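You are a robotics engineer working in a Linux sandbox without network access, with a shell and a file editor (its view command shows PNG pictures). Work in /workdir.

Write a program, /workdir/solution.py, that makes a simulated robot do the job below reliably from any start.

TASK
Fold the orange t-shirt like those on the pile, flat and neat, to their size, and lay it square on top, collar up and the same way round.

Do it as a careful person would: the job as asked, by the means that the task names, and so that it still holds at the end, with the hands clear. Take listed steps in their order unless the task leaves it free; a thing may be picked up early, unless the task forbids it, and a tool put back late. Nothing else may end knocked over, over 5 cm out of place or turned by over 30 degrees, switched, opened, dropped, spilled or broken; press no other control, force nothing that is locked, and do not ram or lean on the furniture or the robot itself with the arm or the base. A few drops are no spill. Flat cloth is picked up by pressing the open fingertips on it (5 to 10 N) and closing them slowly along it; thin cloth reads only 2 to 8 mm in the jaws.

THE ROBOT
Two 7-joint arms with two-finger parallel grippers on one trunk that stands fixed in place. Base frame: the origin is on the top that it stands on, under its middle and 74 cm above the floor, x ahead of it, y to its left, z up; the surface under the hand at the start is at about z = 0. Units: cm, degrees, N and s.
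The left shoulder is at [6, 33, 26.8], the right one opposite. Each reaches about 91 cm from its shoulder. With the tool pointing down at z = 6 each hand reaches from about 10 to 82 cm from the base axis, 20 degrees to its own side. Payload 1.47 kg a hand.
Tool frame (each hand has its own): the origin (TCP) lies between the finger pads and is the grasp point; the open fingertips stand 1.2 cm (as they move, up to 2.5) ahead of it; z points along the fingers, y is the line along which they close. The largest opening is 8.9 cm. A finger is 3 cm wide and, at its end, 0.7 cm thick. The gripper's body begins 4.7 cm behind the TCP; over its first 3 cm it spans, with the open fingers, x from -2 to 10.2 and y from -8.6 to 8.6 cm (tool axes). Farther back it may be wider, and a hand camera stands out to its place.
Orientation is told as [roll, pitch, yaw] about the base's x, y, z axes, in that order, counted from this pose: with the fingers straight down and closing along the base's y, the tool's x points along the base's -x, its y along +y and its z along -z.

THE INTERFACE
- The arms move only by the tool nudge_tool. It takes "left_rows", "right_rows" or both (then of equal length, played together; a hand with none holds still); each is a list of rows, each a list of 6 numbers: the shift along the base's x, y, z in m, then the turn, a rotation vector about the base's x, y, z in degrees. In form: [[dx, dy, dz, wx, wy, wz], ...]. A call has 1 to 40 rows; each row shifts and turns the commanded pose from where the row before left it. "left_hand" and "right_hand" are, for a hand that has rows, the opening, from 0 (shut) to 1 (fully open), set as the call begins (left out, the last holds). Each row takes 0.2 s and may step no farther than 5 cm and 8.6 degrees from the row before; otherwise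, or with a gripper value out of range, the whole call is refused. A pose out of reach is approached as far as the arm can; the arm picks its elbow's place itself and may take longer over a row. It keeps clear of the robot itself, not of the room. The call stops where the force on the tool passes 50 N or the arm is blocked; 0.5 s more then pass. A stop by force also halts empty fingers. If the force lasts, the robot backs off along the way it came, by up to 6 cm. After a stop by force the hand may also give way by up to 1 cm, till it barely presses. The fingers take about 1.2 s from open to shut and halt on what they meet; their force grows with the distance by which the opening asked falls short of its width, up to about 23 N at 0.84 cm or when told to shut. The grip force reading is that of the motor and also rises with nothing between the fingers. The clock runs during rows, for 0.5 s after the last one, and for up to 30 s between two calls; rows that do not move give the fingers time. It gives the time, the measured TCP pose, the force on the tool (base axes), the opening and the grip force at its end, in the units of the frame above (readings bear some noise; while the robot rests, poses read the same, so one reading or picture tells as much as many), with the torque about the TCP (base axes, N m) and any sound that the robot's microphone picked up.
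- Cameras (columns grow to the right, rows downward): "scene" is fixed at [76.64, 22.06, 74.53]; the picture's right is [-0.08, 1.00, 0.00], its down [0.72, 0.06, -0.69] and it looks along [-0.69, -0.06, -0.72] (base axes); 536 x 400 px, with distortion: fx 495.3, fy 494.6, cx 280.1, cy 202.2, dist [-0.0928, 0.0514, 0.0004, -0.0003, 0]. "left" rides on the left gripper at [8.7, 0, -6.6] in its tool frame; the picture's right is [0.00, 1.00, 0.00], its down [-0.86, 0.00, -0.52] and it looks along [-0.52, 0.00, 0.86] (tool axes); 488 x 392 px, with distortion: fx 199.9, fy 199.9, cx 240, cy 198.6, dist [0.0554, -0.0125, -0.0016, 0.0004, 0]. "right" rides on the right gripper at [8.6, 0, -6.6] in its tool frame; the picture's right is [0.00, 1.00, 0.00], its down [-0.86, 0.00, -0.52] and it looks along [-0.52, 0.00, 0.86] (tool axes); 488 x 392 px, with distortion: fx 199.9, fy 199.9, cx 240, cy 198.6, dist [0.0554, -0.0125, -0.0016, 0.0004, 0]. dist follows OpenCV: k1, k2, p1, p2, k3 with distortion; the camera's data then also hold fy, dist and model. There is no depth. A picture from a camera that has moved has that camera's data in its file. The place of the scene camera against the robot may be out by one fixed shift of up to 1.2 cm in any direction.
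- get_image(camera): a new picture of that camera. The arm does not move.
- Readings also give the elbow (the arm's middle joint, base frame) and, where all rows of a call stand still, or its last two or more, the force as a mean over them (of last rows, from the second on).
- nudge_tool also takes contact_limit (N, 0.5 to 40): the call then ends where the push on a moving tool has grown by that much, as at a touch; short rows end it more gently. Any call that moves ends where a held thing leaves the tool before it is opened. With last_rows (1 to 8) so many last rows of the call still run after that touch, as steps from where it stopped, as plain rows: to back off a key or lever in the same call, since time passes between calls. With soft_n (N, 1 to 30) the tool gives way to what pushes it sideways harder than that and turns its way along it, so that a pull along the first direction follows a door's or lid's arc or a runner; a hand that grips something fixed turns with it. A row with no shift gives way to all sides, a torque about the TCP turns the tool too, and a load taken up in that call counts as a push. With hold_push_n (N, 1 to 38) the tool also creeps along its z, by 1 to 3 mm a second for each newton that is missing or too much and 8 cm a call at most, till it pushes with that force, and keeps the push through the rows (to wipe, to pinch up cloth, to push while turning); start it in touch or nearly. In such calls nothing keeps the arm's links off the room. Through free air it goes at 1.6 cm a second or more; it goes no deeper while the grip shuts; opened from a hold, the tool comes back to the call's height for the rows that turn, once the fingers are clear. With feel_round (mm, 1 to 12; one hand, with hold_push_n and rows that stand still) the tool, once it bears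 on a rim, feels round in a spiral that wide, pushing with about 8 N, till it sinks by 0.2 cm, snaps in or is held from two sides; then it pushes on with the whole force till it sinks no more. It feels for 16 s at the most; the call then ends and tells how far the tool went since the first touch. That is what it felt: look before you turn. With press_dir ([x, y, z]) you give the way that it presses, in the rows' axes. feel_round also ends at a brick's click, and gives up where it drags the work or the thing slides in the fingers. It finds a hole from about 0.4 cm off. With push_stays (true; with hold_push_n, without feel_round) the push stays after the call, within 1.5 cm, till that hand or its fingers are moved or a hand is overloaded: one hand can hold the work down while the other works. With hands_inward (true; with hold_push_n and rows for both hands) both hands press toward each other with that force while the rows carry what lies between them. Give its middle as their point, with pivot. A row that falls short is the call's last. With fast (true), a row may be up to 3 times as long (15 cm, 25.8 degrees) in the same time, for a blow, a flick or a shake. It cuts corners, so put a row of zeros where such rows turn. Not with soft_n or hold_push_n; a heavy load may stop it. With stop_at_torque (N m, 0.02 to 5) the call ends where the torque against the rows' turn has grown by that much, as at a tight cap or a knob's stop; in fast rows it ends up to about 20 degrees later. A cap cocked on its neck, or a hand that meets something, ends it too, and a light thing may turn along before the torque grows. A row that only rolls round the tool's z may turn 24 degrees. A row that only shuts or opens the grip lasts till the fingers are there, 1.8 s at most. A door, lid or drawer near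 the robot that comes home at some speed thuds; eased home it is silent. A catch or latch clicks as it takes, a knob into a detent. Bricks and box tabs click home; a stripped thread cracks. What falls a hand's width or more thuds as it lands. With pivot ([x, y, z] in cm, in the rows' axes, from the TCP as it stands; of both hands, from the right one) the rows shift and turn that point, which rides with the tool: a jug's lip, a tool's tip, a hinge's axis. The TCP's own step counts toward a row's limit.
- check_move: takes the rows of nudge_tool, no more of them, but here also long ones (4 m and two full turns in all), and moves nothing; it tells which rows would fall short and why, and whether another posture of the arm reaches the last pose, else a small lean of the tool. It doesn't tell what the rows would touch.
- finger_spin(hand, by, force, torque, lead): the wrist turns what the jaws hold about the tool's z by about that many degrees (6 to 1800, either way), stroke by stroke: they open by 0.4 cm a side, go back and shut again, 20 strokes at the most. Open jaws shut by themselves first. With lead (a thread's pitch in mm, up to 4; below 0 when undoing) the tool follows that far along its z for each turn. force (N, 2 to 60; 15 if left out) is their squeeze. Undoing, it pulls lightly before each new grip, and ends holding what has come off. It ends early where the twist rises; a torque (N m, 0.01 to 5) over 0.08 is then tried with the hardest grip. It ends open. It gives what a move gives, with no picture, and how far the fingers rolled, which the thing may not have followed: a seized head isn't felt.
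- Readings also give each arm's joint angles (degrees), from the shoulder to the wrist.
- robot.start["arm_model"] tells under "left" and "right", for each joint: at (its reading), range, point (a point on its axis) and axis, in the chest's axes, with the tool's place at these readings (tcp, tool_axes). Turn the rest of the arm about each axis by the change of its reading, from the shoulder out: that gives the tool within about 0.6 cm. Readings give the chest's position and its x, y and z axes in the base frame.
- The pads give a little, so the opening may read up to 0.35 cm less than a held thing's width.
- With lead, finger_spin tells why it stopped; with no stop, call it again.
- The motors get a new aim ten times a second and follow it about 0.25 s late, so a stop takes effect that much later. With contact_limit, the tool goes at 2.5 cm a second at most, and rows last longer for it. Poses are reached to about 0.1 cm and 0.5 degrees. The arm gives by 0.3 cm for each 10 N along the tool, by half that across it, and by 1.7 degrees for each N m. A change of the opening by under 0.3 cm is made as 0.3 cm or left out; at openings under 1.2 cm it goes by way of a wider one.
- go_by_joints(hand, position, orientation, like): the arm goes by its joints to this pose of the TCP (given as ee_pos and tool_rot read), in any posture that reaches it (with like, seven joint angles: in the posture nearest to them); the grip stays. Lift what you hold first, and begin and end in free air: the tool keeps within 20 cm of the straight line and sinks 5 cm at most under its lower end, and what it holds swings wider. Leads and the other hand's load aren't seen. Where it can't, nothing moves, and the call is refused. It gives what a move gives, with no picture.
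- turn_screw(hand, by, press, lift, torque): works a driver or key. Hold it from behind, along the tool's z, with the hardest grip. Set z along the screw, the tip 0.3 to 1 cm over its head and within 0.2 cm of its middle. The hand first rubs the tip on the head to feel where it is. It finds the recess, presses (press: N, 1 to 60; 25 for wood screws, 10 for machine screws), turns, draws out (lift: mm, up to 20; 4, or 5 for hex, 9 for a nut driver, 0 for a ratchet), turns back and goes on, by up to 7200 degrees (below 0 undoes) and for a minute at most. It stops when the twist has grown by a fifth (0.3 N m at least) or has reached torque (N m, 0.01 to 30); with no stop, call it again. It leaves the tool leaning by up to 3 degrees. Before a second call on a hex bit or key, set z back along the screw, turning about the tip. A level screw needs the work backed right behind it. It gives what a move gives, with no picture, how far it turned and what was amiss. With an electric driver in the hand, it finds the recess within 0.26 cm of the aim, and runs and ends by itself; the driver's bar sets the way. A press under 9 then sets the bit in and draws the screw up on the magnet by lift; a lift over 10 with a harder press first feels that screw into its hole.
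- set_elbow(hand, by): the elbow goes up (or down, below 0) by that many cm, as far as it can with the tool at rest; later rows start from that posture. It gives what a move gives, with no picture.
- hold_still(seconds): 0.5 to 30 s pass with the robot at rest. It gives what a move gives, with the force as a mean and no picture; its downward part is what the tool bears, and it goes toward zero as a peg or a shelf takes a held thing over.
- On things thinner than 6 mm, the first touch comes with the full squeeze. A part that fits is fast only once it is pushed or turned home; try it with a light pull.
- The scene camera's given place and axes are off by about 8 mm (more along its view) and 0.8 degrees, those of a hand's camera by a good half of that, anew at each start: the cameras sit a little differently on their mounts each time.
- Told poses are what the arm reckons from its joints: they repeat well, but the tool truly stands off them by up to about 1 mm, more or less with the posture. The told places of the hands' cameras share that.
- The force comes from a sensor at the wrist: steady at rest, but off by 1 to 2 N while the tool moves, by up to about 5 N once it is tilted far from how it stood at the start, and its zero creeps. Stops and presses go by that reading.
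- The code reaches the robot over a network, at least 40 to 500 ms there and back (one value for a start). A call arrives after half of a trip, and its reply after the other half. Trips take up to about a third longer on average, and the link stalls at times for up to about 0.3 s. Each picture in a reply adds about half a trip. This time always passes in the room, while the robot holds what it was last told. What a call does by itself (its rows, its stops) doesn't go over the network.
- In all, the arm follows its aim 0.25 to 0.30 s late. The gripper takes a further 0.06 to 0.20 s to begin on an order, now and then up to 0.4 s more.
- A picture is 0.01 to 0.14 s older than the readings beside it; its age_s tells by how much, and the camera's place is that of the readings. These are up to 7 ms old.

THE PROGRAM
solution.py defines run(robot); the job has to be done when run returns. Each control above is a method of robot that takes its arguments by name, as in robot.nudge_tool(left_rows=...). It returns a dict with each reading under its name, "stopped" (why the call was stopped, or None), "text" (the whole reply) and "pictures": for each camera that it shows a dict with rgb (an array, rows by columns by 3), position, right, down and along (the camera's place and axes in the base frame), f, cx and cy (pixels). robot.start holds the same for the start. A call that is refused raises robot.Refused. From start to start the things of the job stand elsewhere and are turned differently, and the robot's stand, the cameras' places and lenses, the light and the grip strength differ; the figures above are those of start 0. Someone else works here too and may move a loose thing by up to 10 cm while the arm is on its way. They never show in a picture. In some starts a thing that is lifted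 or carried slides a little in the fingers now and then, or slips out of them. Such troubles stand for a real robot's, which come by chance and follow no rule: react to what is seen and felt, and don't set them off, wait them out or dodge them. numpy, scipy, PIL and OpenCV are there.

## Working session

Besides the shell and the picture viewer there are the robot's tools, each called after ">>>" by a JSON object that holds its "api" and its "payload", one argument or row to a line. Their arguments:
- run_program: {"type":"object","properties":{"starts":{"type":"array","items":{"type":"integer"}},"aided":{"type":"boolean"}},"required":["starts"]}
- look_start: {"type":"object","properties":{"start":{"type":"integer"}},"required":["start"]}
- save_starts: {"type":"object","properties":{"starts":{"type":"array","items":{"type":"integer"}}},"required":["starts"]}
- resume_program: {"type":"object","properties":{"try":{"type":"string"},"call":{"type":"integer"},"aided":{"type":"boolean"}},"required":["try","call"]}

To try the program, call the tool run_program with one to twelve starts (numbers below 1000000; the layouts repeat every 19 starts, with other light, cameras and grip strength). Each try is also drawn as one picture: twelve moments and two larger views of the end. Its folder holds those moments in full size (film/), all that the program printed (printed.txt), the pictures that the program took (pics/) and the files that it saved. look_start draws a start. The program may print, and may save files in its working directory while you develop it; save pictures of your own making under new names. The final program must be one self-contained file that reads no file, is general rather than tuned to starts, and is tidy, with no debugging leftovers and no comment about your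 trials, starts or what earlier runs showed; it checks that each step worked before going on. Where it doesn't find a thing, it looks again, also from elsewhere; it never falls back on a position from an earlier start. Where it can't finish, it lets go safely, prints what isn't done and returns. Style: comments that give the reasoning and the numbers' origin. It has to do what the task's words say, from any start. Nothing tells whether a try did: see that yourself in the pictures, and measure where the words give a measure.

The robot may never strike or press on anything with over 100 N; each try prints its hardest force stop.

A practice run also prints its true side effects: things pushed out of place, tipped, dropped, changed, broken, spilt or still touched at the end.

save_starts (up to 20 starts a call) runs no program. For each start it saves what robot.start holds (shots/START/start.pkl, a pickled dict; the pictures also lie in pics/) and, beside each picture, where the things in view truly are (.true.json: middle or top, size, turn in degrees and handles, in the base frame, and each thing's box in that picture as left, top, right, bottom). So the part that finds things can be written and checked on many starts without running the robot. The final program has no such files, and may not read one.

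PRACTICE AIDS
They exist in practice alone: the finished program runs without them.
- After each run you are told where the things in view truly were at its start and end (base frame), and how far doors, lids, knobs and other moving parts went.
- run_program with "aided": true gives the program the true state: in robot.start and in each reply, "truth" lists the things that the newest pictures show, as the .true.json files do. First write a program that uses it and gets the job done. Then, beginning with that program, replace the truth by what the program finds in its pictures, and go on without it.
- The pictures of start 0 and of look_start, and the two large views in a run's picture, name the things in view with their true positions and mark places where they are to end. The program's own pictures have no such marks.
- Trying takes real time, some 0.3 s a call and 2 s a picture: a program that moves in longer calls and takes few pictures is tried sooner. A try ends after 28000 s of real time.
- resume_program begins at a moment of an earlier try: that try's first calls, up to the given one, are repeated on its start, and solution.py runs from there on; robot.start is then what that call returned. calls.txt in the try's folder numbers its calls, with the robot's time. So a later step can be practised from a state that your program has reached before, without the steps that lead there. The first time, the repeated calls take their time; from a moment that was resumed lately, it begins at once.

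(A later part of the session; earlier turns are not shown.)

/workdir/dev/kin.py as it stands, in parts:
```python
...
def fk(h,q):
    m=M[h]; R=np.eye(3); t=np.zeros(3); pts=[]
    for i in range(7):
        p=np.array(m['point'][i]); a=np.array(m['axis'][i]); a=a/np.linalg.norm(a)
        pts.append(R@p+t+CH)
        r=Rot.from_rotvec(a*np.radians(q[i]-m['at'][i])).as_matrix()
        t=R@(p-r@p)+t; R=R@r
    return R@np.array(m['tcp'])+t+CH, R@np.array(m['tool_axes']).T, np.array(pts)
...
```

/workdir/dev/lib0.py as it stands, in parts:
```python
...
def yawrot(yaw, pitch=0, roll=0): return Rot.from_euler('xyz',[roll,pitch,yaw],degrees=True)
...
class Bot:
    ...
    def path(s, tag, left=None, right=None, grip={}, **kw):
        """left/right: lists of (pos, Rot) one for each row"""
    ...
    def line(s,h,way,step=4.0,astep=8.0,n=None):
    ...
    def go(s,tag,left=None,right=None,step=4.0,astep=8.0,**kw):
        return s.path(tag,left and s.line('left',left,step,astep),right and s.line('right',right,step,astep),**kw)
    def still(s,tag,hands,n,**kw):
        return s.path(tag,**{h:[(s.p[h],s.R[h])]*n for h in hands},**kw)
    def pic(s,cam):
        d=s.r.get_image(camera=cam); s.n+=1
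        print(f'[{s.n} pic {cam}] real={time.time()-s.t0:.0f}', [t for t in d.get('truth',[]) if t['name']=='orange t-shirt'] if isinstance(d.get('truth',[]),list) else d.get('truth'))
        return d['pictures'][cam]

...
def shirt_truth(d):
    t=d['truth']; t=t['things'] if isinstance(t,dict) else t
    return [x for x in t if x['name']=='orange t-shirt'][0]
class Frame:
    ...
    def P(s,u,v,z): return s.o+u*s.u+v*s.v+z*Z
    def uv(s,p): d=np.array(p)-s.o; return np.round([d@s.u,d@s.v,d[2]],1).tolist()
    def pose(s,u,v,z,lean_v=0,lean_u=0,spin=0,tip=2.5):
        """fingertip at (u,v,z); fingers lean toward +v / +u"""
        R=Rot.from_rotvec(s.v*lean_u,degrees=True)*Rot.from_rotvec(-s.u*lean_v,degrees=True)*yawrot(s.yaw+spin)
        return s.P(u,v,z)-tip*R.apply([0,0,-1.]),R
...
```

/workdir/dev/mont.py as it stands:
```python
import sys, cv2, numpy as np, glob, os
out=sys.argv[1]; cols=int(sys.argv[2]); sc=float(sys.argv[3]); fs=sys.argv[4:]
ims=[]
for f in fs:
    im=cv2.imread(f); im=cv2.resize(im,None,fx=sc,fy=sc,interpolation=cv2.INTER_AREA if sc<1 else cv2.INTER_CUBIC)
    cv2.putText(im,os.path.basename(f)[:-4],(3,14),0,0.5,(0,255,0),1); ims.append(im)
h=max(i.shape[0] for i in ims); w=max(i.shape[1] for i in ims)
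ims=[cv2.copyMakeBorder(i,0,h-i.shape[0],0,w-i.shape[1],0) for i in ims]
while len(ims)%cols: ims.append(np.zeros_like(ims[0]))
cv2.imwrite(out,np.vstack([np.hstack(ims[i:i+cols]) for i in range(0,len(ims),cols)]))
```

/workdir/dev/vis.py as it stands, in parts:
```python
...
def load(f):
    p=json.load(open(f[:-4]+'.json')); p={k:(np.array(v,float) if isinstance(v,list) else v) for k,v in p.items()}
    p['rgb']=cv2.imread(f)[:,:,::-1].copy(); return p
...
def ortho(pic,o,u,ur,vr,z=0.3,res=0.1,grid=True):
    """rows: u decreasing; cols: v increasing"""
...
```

View /workdir/tmp/a.png

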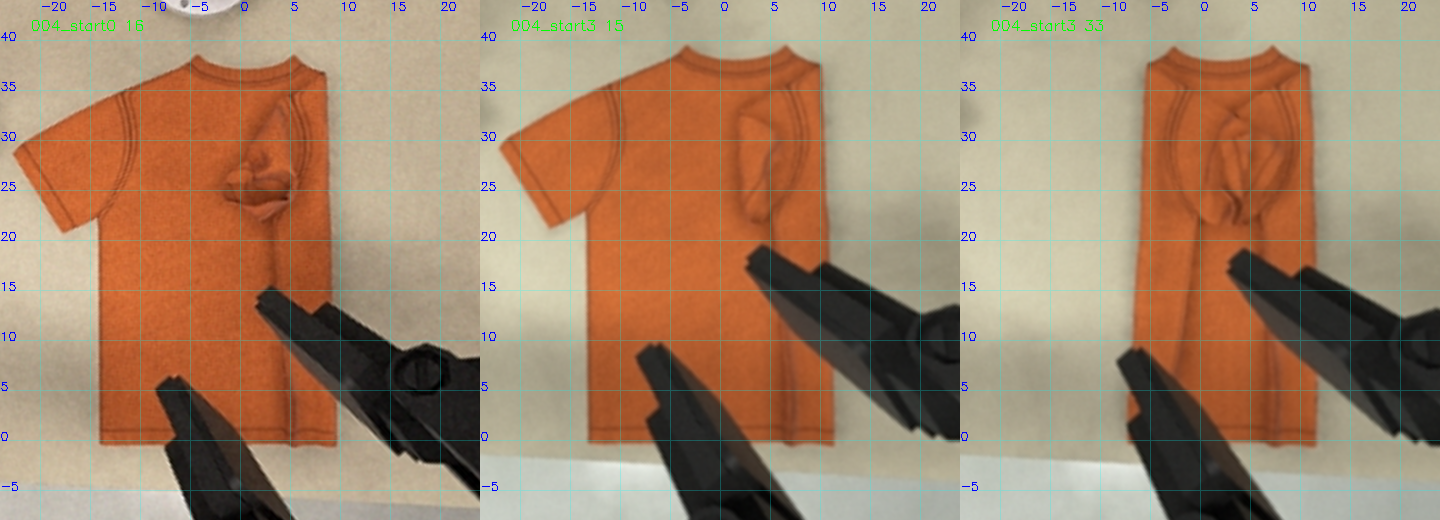

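View /workdir/tmp/b.png

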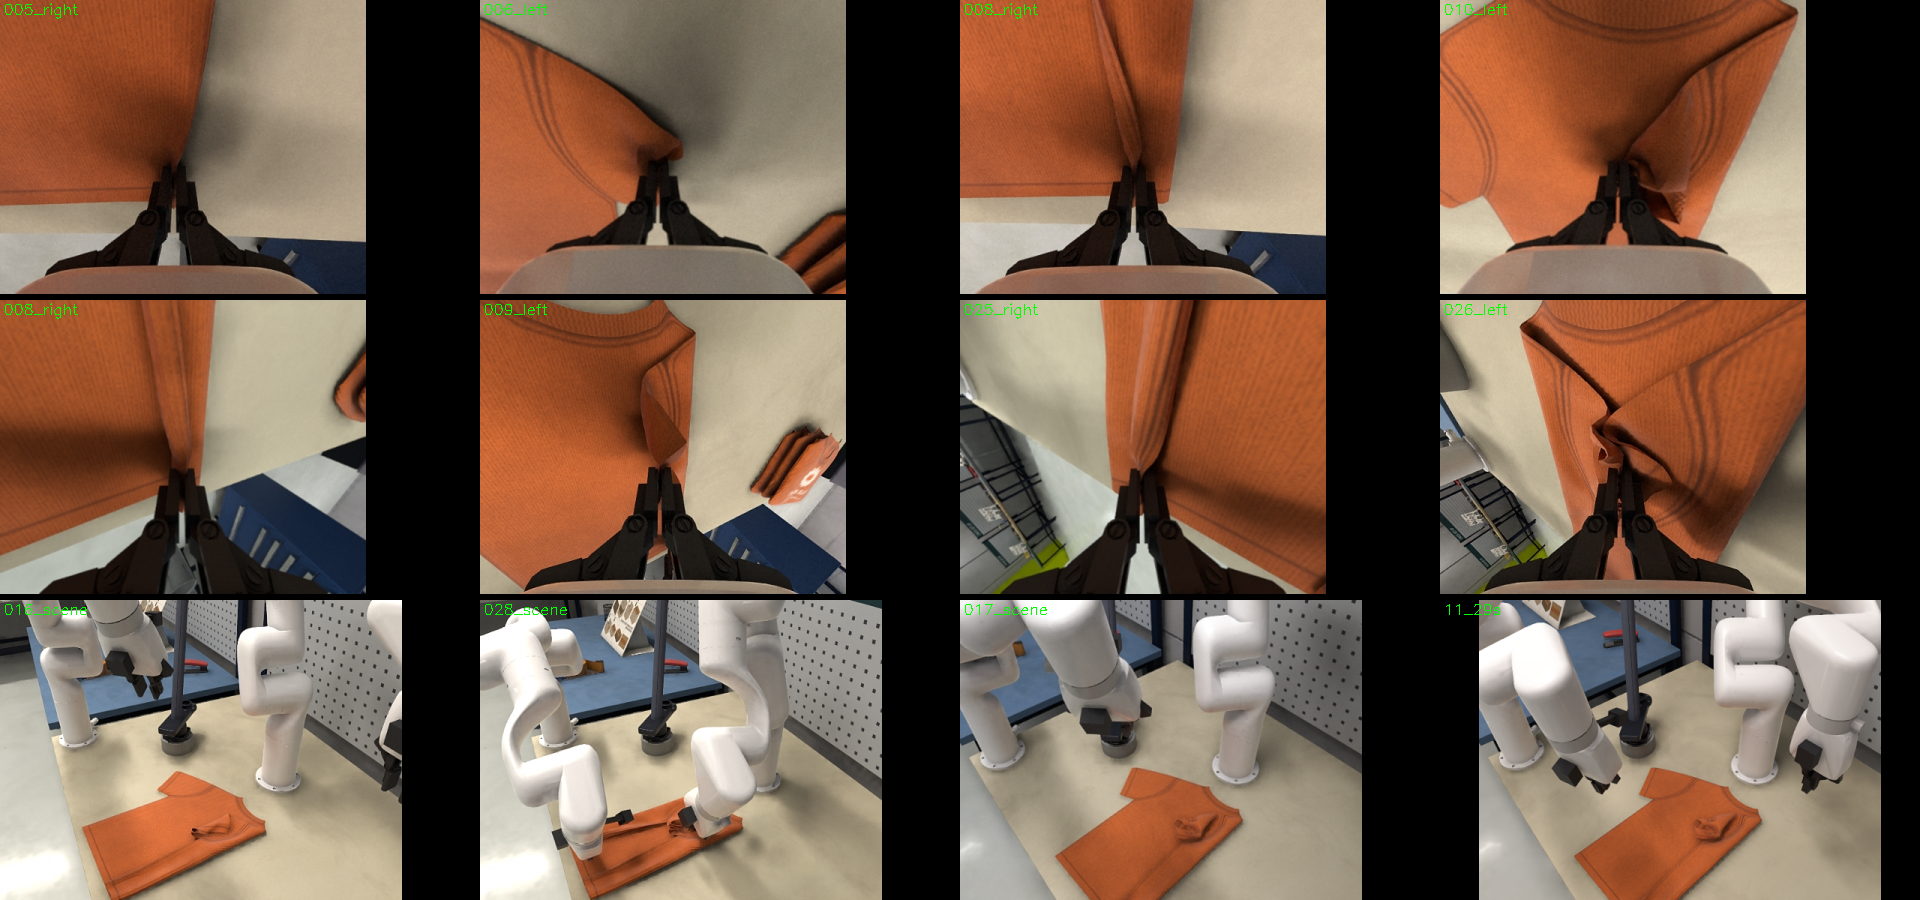

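```bash
cd /workdir; python3 -c "
import sys; sys.path.insert(0,'dev')
from vis import *
ims=[]
for s in (0,7,13):
    t=np.radians(125)
    acc=None
    L=[]
    for c in ('scene','left'):
        p=load(f'shots/{s}/pics/000_{c}.png')
        a=ortho(p,[6,33],[np.cos(t),np.sin(t)],(-70,50),(-70,110),z=0,res=0.3,grid=False); L.append(a)
    a=np.where((L[0].sum(2)>0)[...,None],L[0],L[1])
    for k in range(-70,50,10): cv2.line(a,(0,int((50-k)/.3)),(8,int((50-k)/.3)),(0,255,0)); cv2.putText(a,str(k),(8,int((50-k)/.3)+4),0,0.35,(0,255,0))
    for k in range(-70,110,10): cv2.line(a,(int((k+70)/.3),0),(int((k+70)/.3),8),(0,255,0)); cv2.putText(a,str(k),(int((k+70)/.3)-8,18),0,0.3,(0,255,0))
    ims.append(a)
cv2.imwrite('tmp/a.png',np.hstack(ims))
from kin import *
t=np.radians(125); n=np.array([np.cos(t),np.sin(t),0])
for q in ([-4, -49, -9, 154, -8, 75, 129],[-5, -56, 87, 158, 74, 60, 158],[-46.7, -35.5, 29.1, 130.9, 16.6, 81.4, 155.0],[13, -36, 37, 174, 33, 41, 156]):
    p,R,pts=fk('left',q); print(np.round(pts[2:5],1).tolist(), np.round((pts[2:5]-[6,33,0])@n,1))
import pickle
for s in range(19):
    d=pickle.load(open(f'shots/{s}/start.pkl','rb')); print(s,d['left_joint angles'],round((np.array(d['left_elbow'])-[6,33,0])@n,1),d['right_joint angles'])
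"
```

```text
[[-16.1, 31.5, 46.0], [-12.7, 32.5, 50.0], [21.9, 38.4, 48.4]] [11.4 10.3 -4.7]
[[-18.2, 30.9, 43.2], [-17.6, 25.7, 43.4], [8.6, 7.9, 28.2]] [ 12.1   7.5 -22. ]
[[-5.7, 20.6, 50.7], [-1.2, 21.6, 53.3], [31.4, 34.3, 55.6]] [ -3.4  -5.2 -13.5]
[[-10.8, 36.9, 50.5], [-8.2, 33.0, 53.0], [16.4, 20.4, 31.4]] [ 12.8   8.2 -16.3]
0 [-46.7, -35.5, 29.1, 130.9, 16.6, 81.4, 155.0] -5.2 [35.6, 12.1, 6.9, 84.7, -1.5, 83.3, -137.4]
1 [-72.3, -20.5, 47.0, 127.1, 16.1, 68.0, 146.8] -7.2 [32.4, 18.1, 15.8, 87.7, -5.0, 74.7, -131.3]
2 [-51.7, -30.5, 22.5, 126.5, 11.3, 82.3, 146.5] -5.0 [36.3, 14.0, 7.6, 92.1, -1.9, 74.0, -135.7]
3 [-69.0, -20.5, 42.8, 126.2, 14.7, 69.7, 146.8] -6.7 [30.4, 10.8, 11.8, 93.7, -2.2, 75.7, -137.6]
4 [-49.4, -16.1, 30.2, 120.4, 8.4, 73.8, 157.5] -3.5 [43.0, 4.0, 6.1, 99.2, -0.5, 76.8, -130.8]
5 [-58.4, -19.9, 30.5, 125.9, 10.5, 71.6, 147.2] -4.8 [25.9, 7.9, 13.8, 101.7, -2.0, 70.7, -139.8]
6 [-65.4, -23.6, 31.1, 121.9, 12.2, 78.9, 141.2] -6.2 [24.5, 8.7, 16.0, 99.8, -2.6, 71.8, -138.9]
7 [-44.6, -21.6, 10.7, 119.2, 3.9, 82.2, 144.8] -1.9 [45.9, 6.2, 4.7, 97.5, -0.5, 76.3, -129.3]
8 [-56.3, -46.1, 28.8, 148.1, 21.0, 75.2, 139.0] -8.9 [31.0, 9.3, 9.9, 94.0, -1.7, 76.8, -138.8]
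9 [-51.7, -18.6, 18.7, 124.7, 6.2, 73.2, 144.4] -2.9 [40.4, 16.8, 5.3, 88.0, -1.6, 75.3, -134.1]
10 [-65.5, -28.4, 38.6, 124.5, 17.4, 78.9, 146.1] -8.0 [38.6, 15.8, 6.3, 91.9, -1.8, 72.4, -134.8]
11 [-45.4, -18.1, 19.1, 124.8, 6.1, 72.4, 151.1] -2.4 [34.2, 22.4, 9.1, 81.3, -3.6, 76.5, -136.5]
12 [-48.4, -33.3, 22.9, 126.1, 12.4, 85.2, 150.1] -4.8 [46.1, 6.3, 4.5, 96.6, -0.5, 77.2, -129.3]
13 [-62.1, -24.5, 31.3, 124.3, 12.7, 77.3, 144.0] -6.1 [36.0, 12.2, 6.6, 84.3, -1.4, 83.5, -137.4]
14 [-55.8, -20.0, 26.9, 128.0, 9.6, 70.2, 146.5] -4.2 [30.6, 11.1, 11.6, 95.0, -2.3, 74.2, -137.3]
15 [-55.0, -30.7, 33.2, 130.7, 16.7, 76.2, 150.3] -6.5 [31.9, 8.8, 8.0, 101.8, -1.3, 69.4, -139.8]
16 [-65.5, -17.9, 41.7, 128.3, 13.0, 65.9, 149.3] -5.6 [29.3, 8.5, 11.0, 94.7, -1.6, 76.9, -139.4]
17 [-53.1, -24.9, 28.8, 124.9, 12.0, 77.6, 150.7] -4.9 [45.0, 6.5, 5.8, 97.0, -0.7, 76.5, -129.1]
18 [-54.6, -20.2, 24.9, 129.6, 9.0, 69.1, 145.7] -4.0 [21.0, 17.0, 19.3, 92.2, -5.9, 71.7, -138.7]
```

View /workdir/tmp/a.png

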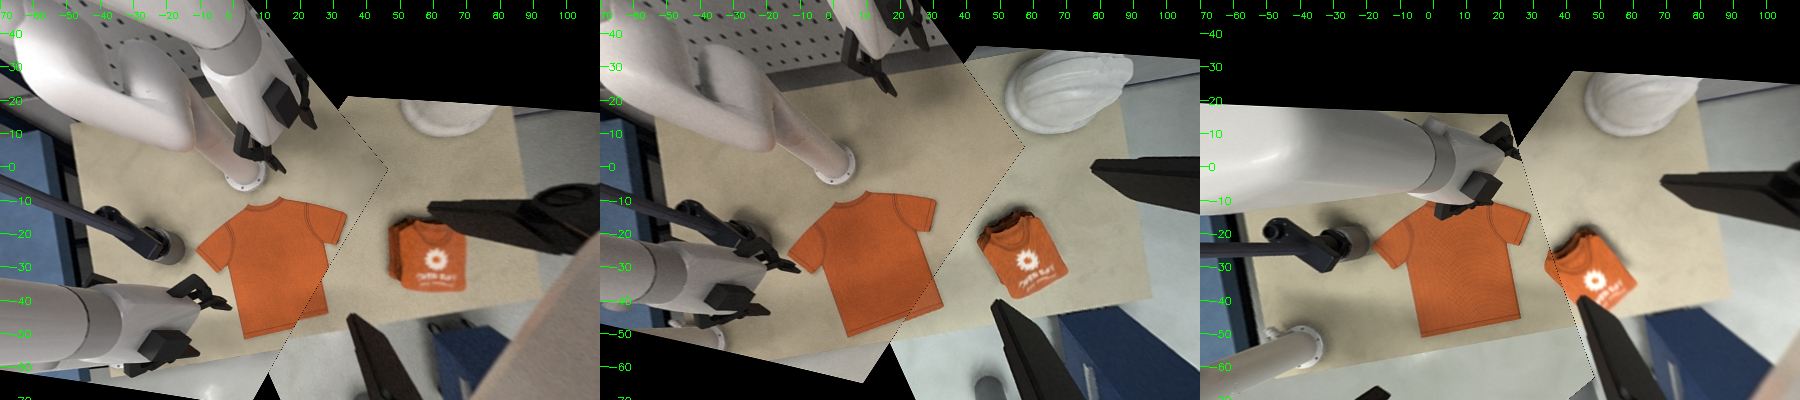

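```bash
cd /workdir; head -1 runs/004_start3/printed.txt; cat >> dev/lib0.py <<'EOF'

def close_look(b,F,hand,u,v,h=26,spin=None):
    """camera straight above (u,v) at height h"""
    R=yawrot(F.yaw+spin)*Rot.from_euler('y',31,degrees=True)
    cam=R.apply([-8.7,0,6.6]); b.go('look',**{hand:[(F.P(u,v,h)-cam,R)]},step=4.8,astep=8.4,grip={hand:1.0})
    return b.pic(hand,F)
EOF
cat > dev/e3.py <<'EOF'
def run(robot):
    b=Bot(robot); F=Frame([48.55,2.05],[-0.7458,0.6662]); print(F.o,F.u)
    v0=2.1; w=2.8; sp=-90
    u0=-0.4+w/2
    b.go('above',right=[F.pose(u0,v0,12,spin=sp),F.pose(u0,v0,0.8,spin=sp)],left=[F.pose(15,30,22,lean_v=-10,spin=-270+0)][:0] or None,grip={'right':w/8.9},step=4.8)
    b.still('press',['right'],5,hold_push_n=6)
    b.still('shut',['right'],2,hold_push_n=6,grip={'right':0})
    b.pic('right',F)
    pull=14
    b.go('pull',right=[F.pose(u0-2,v0,1.0,spin=sp),F.pose(u0-pull,v0,1.0,spin=sp)],step=2)
    b.pic('scene',F)
    t=shirt_truth(robot.get_image(camera='scene')); b.n+=1
    c=F.uv(t['neck'])[0]+1.3; uf=c-20.2; us=u0-pull; d=uf-us
    print('uf',uf,'d',d)
    T=np.linspace(0,1,21)[1:]
    arc=lambda t:F.pose(uf-(d-0.4*t)*np.cos(np.pi*t),v0,1.0+1.2*t+0.8*d*np.sin(np.pi*t),lean_u=-35*t,spin=sp)
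    b.path('fold1',right=[arc(t) for t in T[:13]])
    b.pic('scene',F)
    b.path('fold2',right=[arc(t) for t in T[13:]])
    b.pic('scene',F); b.pic('right')
    b.still('open',['right'],2,grip={'right':0.3})
    b.go('away',right=[(b.p['right']+F.u*2.5+Z*0.3,None),(b.p['right']+F.u*3+Z*4,None)],step=1.2)
    b.go('up',right=[F.pose(12,0,16,spin=sp)])
    close_look(b,F,'right',12,2,30,sp)
    b.pic('scene')
EOF
cat dev/lib0.py dev/e3.py > solution.py
```

```text
[48.55  2.05  0.  ] [-0.74576121  0.66621335  0.        ]
```

>>> {"api": "resume_program", "payload": {
  "try": "runs/004_start3",
  "call": 27,
  "aided": true
}}

```text
start 3: the program ran to its end; ended at 75 s after 18 calls; force stops 0; side effects: none; picture: runs/005_start3/film.png
truly, at the start (base frame, cm): orange t-shirt middle [33.3, 15.7, 0.2], its own corners (two of the hem, then the upper outer ends) [[58.6, 13.3, 0.2], [38.5, -9.2, 0.3], [10.4, 5.3, 0.3], [41.2, 39.6, 0.3]], the middle of its top edge [19.9, 27.8, 0.2], 100% lying open; folded orange t-shirt middle [68.2, 40.9, 5.1], turned 26.0 degrees; folded orange t-shirt middle [68.3, 41.4, 3.0], turned 27.0 degrees; folded orange t-shirt middle [68.1, 40.5, 1.0], turned 25.0 degrees; hard hat middle [46.7, 87.7, 7.0], turned 125.0 degrees
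truly, at the end (base frame, cm): orange t-shirt middle [40.0, 12.0, 1.4], its own corners (two of the hem, then the upper outer ends) [[35.5, 17.8, 4.0], [28.2, 14.7, 0.5], [38.5, 13.1, 2.2], [41.9, 16.6, 0.9]], the middle of its top edge [32.2, 18.3, 0.2], 28% lying open; hard hat middle [46.7, 87.7, 7.0], turned 125.0 degrees; folded orange t-shirt middle [68.2, 40.9, 5.1], turned 26.0 degrees; folded orange t-shirt middle [68.3, 41.4, 3.0], turned 27.0 degrees; folded orange t-shirt middle [68.1, 40.5, 1.0], turned 25.0 degrees
c scene] real=35
   TRUTH  [[-15.1, 7.1, 0.2], [-15.1, -2.6, -0.2], [14.7, 1.4, 3.1], [14.7, 6.4, 1.2]] neck [23.0, 1.2, 0.2] top 4.0 open 0.53
uf 4.100000000000001 d 17.1
[8 fold1] t=64.3 real=49 stop=None []
    l [36.0, 55.96, 28.01] [0.1, 0.0, -42.2] F [-0.1, -0.1, 0.1] w 2.67 g 0.2 q [-83, -25, 38, 127, 16, 73, 85]
    r [40.53, 12.14, 16.33] [22.8, -0.1, -131.6] F [0.6, 0.4, 0.8] w 0.23 g 24.6 q [52, 26, 10, 94, -28, 68, 26]
[9 pic scene] real=51
   TRUTH  [[8.9, 3.7, 14.4], [9.5, -1.6, 15.1], [14.7, 1.3, 3.1], [14.7, 6.4, 1.2]] neck [23.0, 1.2, 0.2] top 15.4 open 0.29
[10 fold2] t=66.8 real=60 stop=None ['right hand out of reach, approached as far as the arm can: row 7 (row 7: the arm would meet the other arm; short by 1.9 cm and 2.0 degrees)']
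    l [36.0, 55.97, 28.0] [0.1, 0.0, -42.2] F [0.0, -0.1, 0.1] w 2.67 g 0.1 q [-83, -25, 38, 127, 16, 73, 85]
    r [33.5, 18.28, 6.04] [33.6, -0.2, -131.5] F [0.8, 0.6, 0.7] w 0.23 g 24.8 q [66, 44, 8, 83, -38, 73, 43]
[11 pic scene] real=62
   TRUTH  [[19.5, 3.9, 5.9], [23.5, -3.6, 1.9], [14.9, 1.5, 2.3], [14.7, 6.4, 0.9]] neck [23.0, 1.2, 0.2] top 6.0 open 0.28
[12 pic right] real=64
[13 open] t=68.9 real=71 stop=None []
    l [36.01, 55.96, 28.0] [0.1, 0.0, -42.2] F [0.0, -0.1, 0.1] w 2.67 g 0.2 q [-83, -25, 38, 127, 16, 73, 85]
    r [33.48, 18.28, 6.05] [33.6, -0.2, -131.7] F [0.9, 0.6, 0.8] w 2.64 g 0.0 q [66, 44, 8, 83, -37, 73, 43]
[14 away] t=70.6 real=77 stop=None ['right hand out of reach, approached as far as the arm can: row 1 (row 1: the arm would meet the other arm; short by 0.8 cm and 0.0 degrees)']
    l [36.01, 55.96, 28.0] [0.1, 0.0, -42.2] F [0.0, -0.1, 0.1] w 2.67 g 0.0 q [-83, -25, 38, 127, 16, 73, 85]
    r [33.47, 18.29, 6.16] [33.6, -0.2, -131.7] F [0.8, 0.7, 0.8] w 2.64 g 0.0 q [66, 44, 8, 83, -37, 73, 43]
[15 up] t=72.5 real=83 stop=None []
    l [36.02, 55.95, 28.0] [0.1, 0.0, -42.2] F [-0.1, -0.2, 0.2] w 2.67 g 0.0 q [-83, -25, 38, 127, 16, 73, 85]
    r [39.61, 10.09, 18.44] [0.2, 0.2, -131.8] F [-0.1, -0.5, 0.1] w 2.64 g 0.1 q [36, 17, 17, 103, -6, 60, 8]
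[16 look] t=74.1 real=85 stop=None []
    l [36.01, 55.96, 28.0] [0.1, 0.0, -42.2] F [0.0, -0.2, 0.1] w 2.67 g 0.0 q [-83, -25, 38, 127, 16, 73, 85]
    r [38.23, 8.42, 19.96] [-0.5, 30.7, -132.0] F [-0.6, 0.1, 0.2] w 8.88 g 0.0 q [34, -2, 17, 138, -3, 13, 7]
[17 pic right] real=86
   TRUTH  [[20.2, 3.1, 4.0], [23.6, -4.1, 0.5], [14.9, 1.5, 2.2], [14.7, 6.4, 0.9]] neck [23.0, 1.2, 0.2] top 5.2 open 0.28
[18 pic scene] real=86
```

```bash
cd /workdir; P=runs/005_start3/pics; ls $P/*.png | xargs -n1 basename | tr '\n' ' '; python3 dev/mont.py tmp/b.png 4 0.85 $(ls $P/*.png | tail -8); grep TRUTH runs/005_start3/printed.txt
```

```text
035_right.png 040_right.png 043_scene.png 044_scene.png 046_scene.png 048_scene.png 049_right.png 055_right.png 056_scene.png    TRUTH  [[-0.9, 6.6, 1.8], [-0.7, -2.2, 1.5], [28.8, 2.2, 3.1], [28.7, 7.1, 1.2]] neck [37.3, 2.2, 0.2] top 4.0 open 0.55
   TRUTH  [[-15.1, 7.1, 0.2], [-15.1, -2.6, -0.2], [14.7, 1.4, 3.1], [14.7, 6.4, 1.2]] neck [23.0, 1.2, 0.2] top 4.0 open 0.53
   TRUTH  [[8.9, 3.7, 14.4], [9.5, -1.6, 15.1], [14.7, 1.3, 3.1], [14.7, 6.4, 1.2]] neck [23.0, 1.2, 0.2] top 15.4 open 0.29
   TRUTH  [[19.5, 3.9, 5.9], [23.5, -3.6, 1.9], [14.9, 1.5, 2.3], [14.7, 6.4, 0.9]] neck [23.0, 1.2, 0.2] top 6.0 open 0.28
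   TRUTH  [[20.2, 3.1, 4.0], [23.6, -4.1, 0.5], [14.9, 1.5, 2.2], [14.7, 6.4, 0.9]] neck [23.0, 1.2, 0.2] top 5.2 open 0.28
```

View /workdir/tmp/b.png

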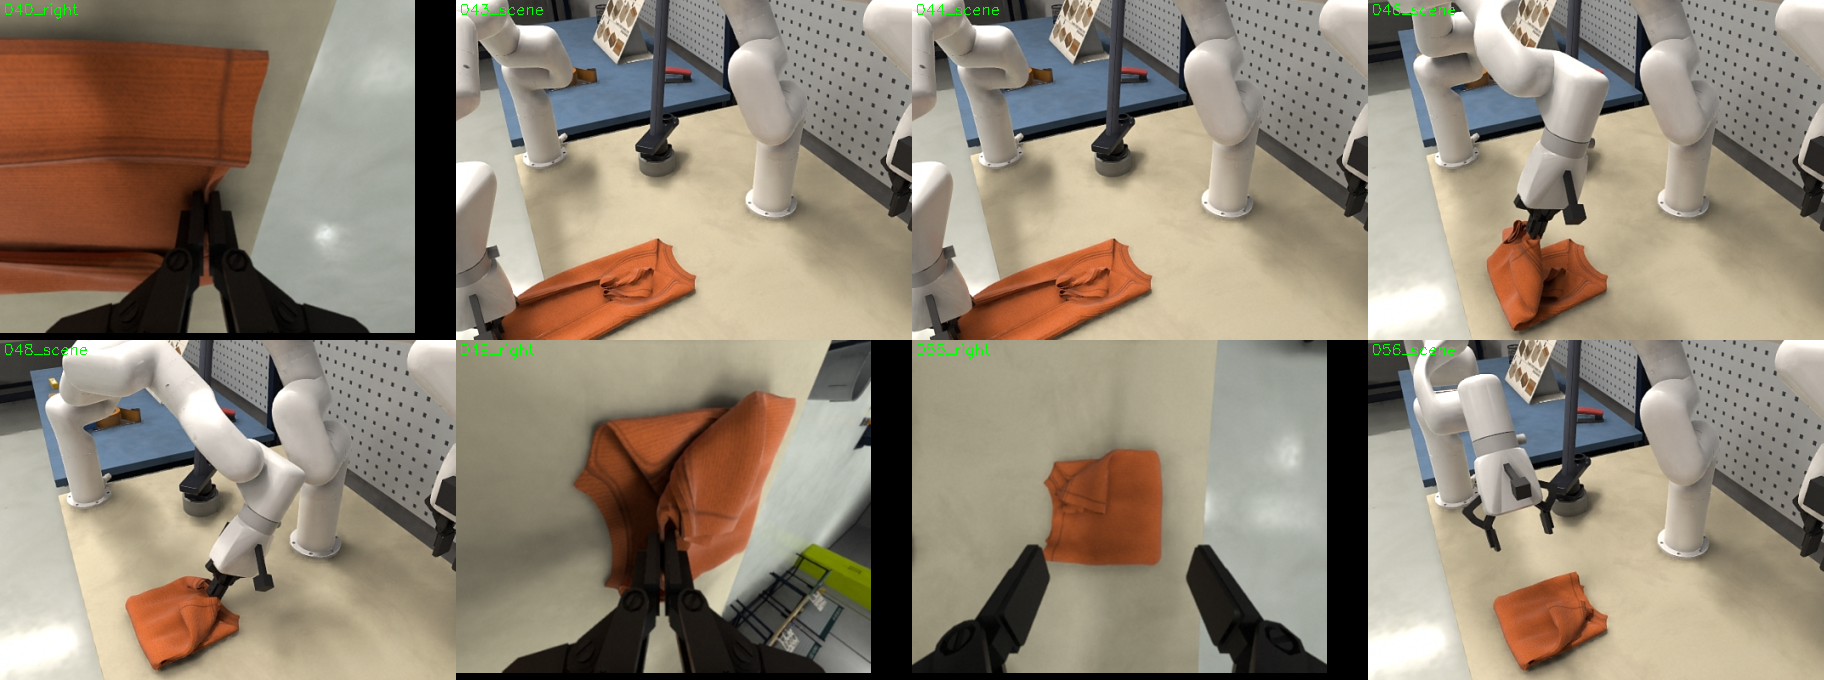

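```bash
cd /workdir; tail -3 runs/005_start3/calls.txt; python3 - <<'EOF'
import sys; sys.path.insert(0,'dev')
from vis import *
cv2.imwrite('tmp/a.png',ortho(load('runs/005_start3/pics/055_right.png'),[48.55,2.05],[-0.7458,0.6662],(-8,30),(-16,18),z=1.2,res=0.07))
EOF
cat > dev/e4.py <<'EOF'
def run(robot):
    b=Bot(robot); F=Frame([48.55,2.05],[-0.7458,0.6662]); print(F.o,F.u)
    y=np.radians(26); G=Frame([68.2,40.9],[-np.sin(y),np.cos(y)])
    v0=1.3; w=5.0; uf=3.3; sp=-270
    b.go('clear',right=[([28,-18,28],yawrot(-60))],left=[([42,38,25],yawrot(-180)),F.pose(14,15,18,spin=sp)],step=4.8,astep=8.4)
    u0=uf-0.4+w/2
    b.go('above',left=[F.pose(u0,v0,8,spin=sp),F.pose(u0,v0,2.2,spin=sp)],grip={'left':w/8.9},step=4.8)
    b.still('press',['left'],7,hold_push_n=6)
    b.pic('left',F)
    b.still('shut',['left'],2,hold_push_n=6,grip={'left':0})
    b.pic('left',F); b.pic('scene')
    b.go('lift',left=[F.pose(u0+2,v0,7,spin=sp),F.pose(u0+8,v0,16,spin=sp),F.pose(u0+12,v0,27,spin=sp)],step=2)
    b.pic('scene',F)
    # aim the right camera at the pile
    R=yawrot(50)*Rot.from_euler('y',-35,degrees=True)
    b.go('turn',left=[F.pose(18,8,28,spin=-190),G.pose(16,0,28,spin=-90)],right=[([52,8,24],R)],step=2.5,astep=7)
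    b.pic('scene',F); b.pic('right')
    b.go('lower',left=[G.pose(14,0,20,spin=-90),G.pose(4,0,18,spin=-90)],step=1.5)
    b.pic('right',F)
    b.go('lay',left=[G.pose(-3,0,13,spin=-90),G.pose(-7,0,7.5,spin=-90)],step=1.5)
    b.pic('right',F); b.pic('left')
    b.still('open',['left'],3,grip={'left':0.6})
    b.go('away',left=[(b.p['left']-G.u*2+Z*1,None),(b.p['left']-G.u*2+Z*8,None)],step=1.5)
    b.pic('right',G)
    close_look(b,G,'left',0,0,30,-90)
EOF
cat dev/lib0.py dev/e4.py > solution.py
```

```text
43 74.1 s nudge_tool
44 74.3 s get_image
45 74.6 s get_image
```

View /workdir/tmp/a.png

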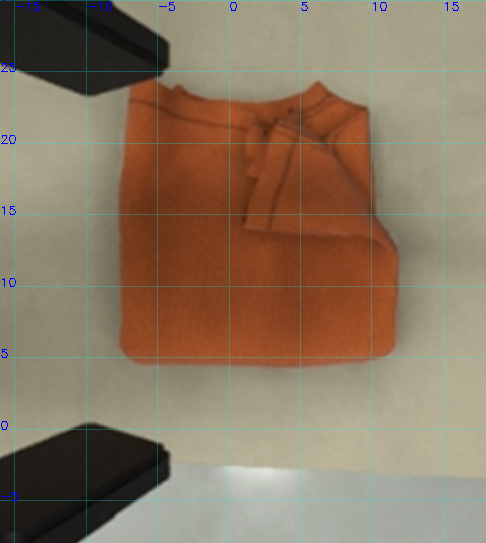

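```bash
cd /workdir; sed -i 's/v0=1.3; w=5.0; uf=3.3/v0=1.6; w=5.0; uf=4.5/' dev/e4.py; cat dev/lib0.py dev/e4.py > solution.py
```

```text
(no output)
```

>>> {"api": "resume_program", "payload": {
  "try": "runs/005_start3",
  "call": 45,
  "aided": true
}}

```text
start 3: the program ran to its end; ended at 118 s after 22 calls; force stops 0; side effects: none; picture: runs/006_start3/film.png
truly, at the start (base frame, cm): orange t-shirt middle [33.3, 15.7, 0.2], its own corners (two of the hem, then the upper outer ends) [[58.6, 13.3, 0.2], [38.5, -9.2, 0.3], [10.4, 5.3, 0.3], [41.2, 39.6, 0.3]], the middle of its top edge [19.9, 27.8, 0.2], 100% lying open; folded orange t-shirt middle [68.2, 40.9, 5.1], turned 26.0 degrees; folded orange t-shirt middle [68.3, 41.4, 3.0], turned 27.0 degrees; folded orange t-shirt middle [68.1, 40.5, 1.0], turned 25.0 degrees; hard hat middle [46.7, 87.7, 7.0], turned 125.0 degrees
truly, at the end (base frame, cm): orange t-shirt middle [68.9, 40.2, 7.7], its own corners (two of the hem, then the upper outer ends) [[57.5, 45.5, 4.5], [70.3, 51.5, 7.2], [68.0, 40.2, 6.9], [65.5, 39.0, 8.1]], the middle of its top edge [65.1, 48.2, 6.2], 28% lying open; folded orange t-shirt middle [68.2, 40.9, 5.1], turned 26.0 degrees; folded orange t-shirt middle [68.3, 41.4, 3.0], turned 27.0 degrees; folded orange t-shirt middle [68.1, 40.5, 1.0], turned 25.0 degrees
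7, 2.3, 20.5], [18.2, 5.6, 19.8]] neck [23.0, 1.0, 11.5] top 28.9 open 0.12
[10 turn] t=102.7 real=125 stop=None []
    l [61.28, 55.13, 30.46] [0.2, 0.0, -153.8] F [0.2, -0.2, -0.6] w 0.56 g 19.0 q [-45, 28, 33, 71, -14, 85, 12]
    r [51.95, 8.02, 23.93] [0.0, -35.0, 49.9] F [-0.8, 0.1, 0.3] w 8.88 g 0.1 q [147, -45, -94, 113, -68, 39, -146]
[11 pic scene] real=128
   TRUTH  [[24.2, 40.5, 10.8], [22.1, 51.5, 11.3], [23.5, 46.4, 21.4], [28.2, 45.0, 20.7]] neck [22.2, 47.1, 12.2] top 30.0 open 0.12
[12 pic right] real=130
[13 lower] t=106.8 real=150 stop=None []
    l [66.45, 44.57, 20.43] [0.2, 0.0, -154.4] F [0.2, 0.0, -0.5] w 0.56 g 18.7 q [-35, 33, 34, 79, -18, 72, 25]
    r [51.96, 8.0, 23.93] [0.0, -35.0, 49.9] F [-0.8, 0.2, 0.3] w 8.88 g 0.0 q [147, -45, -94, 113, -68, 39, -146]
[14 pic right] real=152
   TRUTH  [[22.7, 38.7, 1.7], [19.8, 51.8, 3.9], [16.0, 43.5, 10.9], [20.0, 41.8, 12.2]] neck [20.9, 45.6, 4.4] top 20.0 open 0.14
[15 lay] t=110.1 real=171 stop=None []
    l [71.26, 34.64, 10.07] [-0.4, 0.1, -153.9] F [-0.1, 1.2, 1.5] w 0.59 g 19.9 q [-20, 47, 29, 74, -24, 64, 37]
    r [51.95, 8.01, 23.93] [0.0, -35.0, 49.9] F [-0.8, 0.1, 0.3] w 8.88 g 0.0 q [147, -45, -94, 113, -68, 39, -146]
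[16 pic right] real=174
   TRUTH  [[22.5, 38.3, 4.7], [16.7, 51.2, 7.4], [10.4, 41.1, 6.9], [11.3, 38.7, 8.2]] neck [18.3, 45.4, 6.5] top 11.6 open 0.25
[17 pic left] real=177
[18 open] t=112.8 real=191 stop=None []
    l [71.24, 34.59, 10.03] [-0.2, 0.0, -153.6] F [0.3, -0.2, 0.4] w 5.31 g 0.1 q [-22, 47, 31, 74, -25, 64, 38]
    r [51.95, 8.01, 23.93] [0.0, -35.0, 49.9] F [-0.7, 0.1, 0.3] w 8.88 g 0.0 q [147, -45, -94, 113, -68, 39, -146]
[19 away] t=115.0 real=200 stop=None []
    l [72.12, 32.83, 18.03] [-0.2, 0.0, -153.6] F [0.1, -0.1, -0.1] w 5.31 g 0.0 q [-17, 45, 31, 63, -22, 76, 37]
    r [51.95, 8.02, 23.93] [0.0, -35.0, 49.9] F [-0.8, 0.1, 0.4] w 8.88 g 0.1 q [147, -45, -94, 113, -68, 39, -146]
[20 pic right] real=201
   TRUTH  [[8.8, -7.6, 4.5], [8.6, 6.5, 7.2], [-0.5, -0.5, 6.9], [-0.5, -3.3, 8.1]] neck [7.9, 0.4, 6.2] top 11.3 open 0.28
[21 look] t=117.7 real=203 stop=None []
    l [64.61, 39.01, 19.85] [0.1, 30.9, -154.2] F [0.1, 0.2, 0.4] w 8.88 g 0.2 q [-31, 10, 27, 120, -37, 24, 51]
    r [51.94, 8.04, 23.92] [0.0, -35.0, 49.9] F [-0.7, 0.2, 0.4] w 8.88 g 0.1 q [147, -45, -94, 113, -68, 39, -146]
[22 pic left] real=204
   TRUTH  [[8.8, -7.6, 4.5], [8.6, 6.5, 7.2], [-0.5, -0.5, 6.9], [-0.5, -3.3, 8.1]] neck [7.9, 0.4, 6.2] top 11.3 open 0.28
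```

```bash
cd /workdir; P=runs/006_start3/pics; python3 dev/mont.py tmp/b.png 4 0.85 $(ls $P/*.png | tail -11); head -28 runs/006_start3/printed.txt | grep -v '^    r' | cut -c1-170
```

```text
[48.55  2.05  0.  ] [-0.74578505  0.66618665  0.        ]
[1 clear] t=82.2 real=6 stop=None []
    l [48.08, 22.55, 20.44] [-0.1, 0.0, 48.1] F [-0.1, 0.0, 0.0] w 2.67 g 0.0 q [-17, -6, 30, 126, 3, 58, -121]
[2 above] t=85.0 real=14 stop=None []
    l [44.64, 7.7, 4.71] [0.0, -0.1, 48.0] F [0.1, -0.3, 0.1] w 4.95 g 0.0 q [-4, 20, 37, 129, -20, 35, -83]
[3 press] t=87.1 real=26 stop=None []
    l [44.68, 7.66, 3.17] [0.0, -0.1, 48.0] F [-0.2, -0.3, 3.0] w 5.02 g 0.7 q [-2, 22, 35, 129, -23, 34, -81]
[4 pic left] real=28
   TRUTH  [[19.9, 3.0, 4.1], [23.6, -4.1, 0.5], [14.6, 1.7, 1.9], [14.7, 6.4, 0.9]] neck [23.0, 1.2, 0.2] top 4.9 open 0.27
[5 shut] t=90.1 real=50 stop=None []
    l [44.64, 7.75, 3.27] [0.3, 0.0, 47.9] F [-1.4, 1.2, 5.6] w 0.63 g 20.9 q [-3, 22, 35, 129, -23, 34, -82]
[6 pic left] real=53
   TRUTH  [[17.9, 2.7, 4.6], [22.5, -4.1, 0.6], [13.3, 1.7, 1.9], [13.7, 6.4, 0.9]] neck [22.1, 1.2, 0.2] top 4.7 open 0.26
[7 pic scene] real=56
[8 lift] t=94.8 real=82 stop=None []
    l [35.68, 15.67, 29.27] [-0.5, 0.0, 48.4] F [0.1, -0.1, -0.6] w 0.59 g 19.7 q [-7, -31, 29, 131, 15, 76, -116]
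[9 pic scene] real=84
   TRUTH  [[21.7, 9.7, 10.1], [21.2, -3.1, 10.6], [21.7, 2.3, 20.5], [18.2, 5.6, 19.8]] neck [23.0, 1.0, 11.5] top 28.9 open 0.12
[10 turn] t=102.7 real=125 stop=None []
    l [61.28, 55.13, 30.46] [0.2, 0.0, -153.8] F [0.2, -0.2, -0.6] w 0.56 g 19.0 q [-45, 28, 33, 71, -14, 85, 12]
[11 pic scene] real=128
   TRUTH  [[24.2, 40.5, 10.8], [22.1, 51.5, 11.3], [23.5, 46.4, 21.4], [28.2, 45.0, 20.7]] neck [22.2, 47.1, 12.2] top 30.0 open 0.12
```

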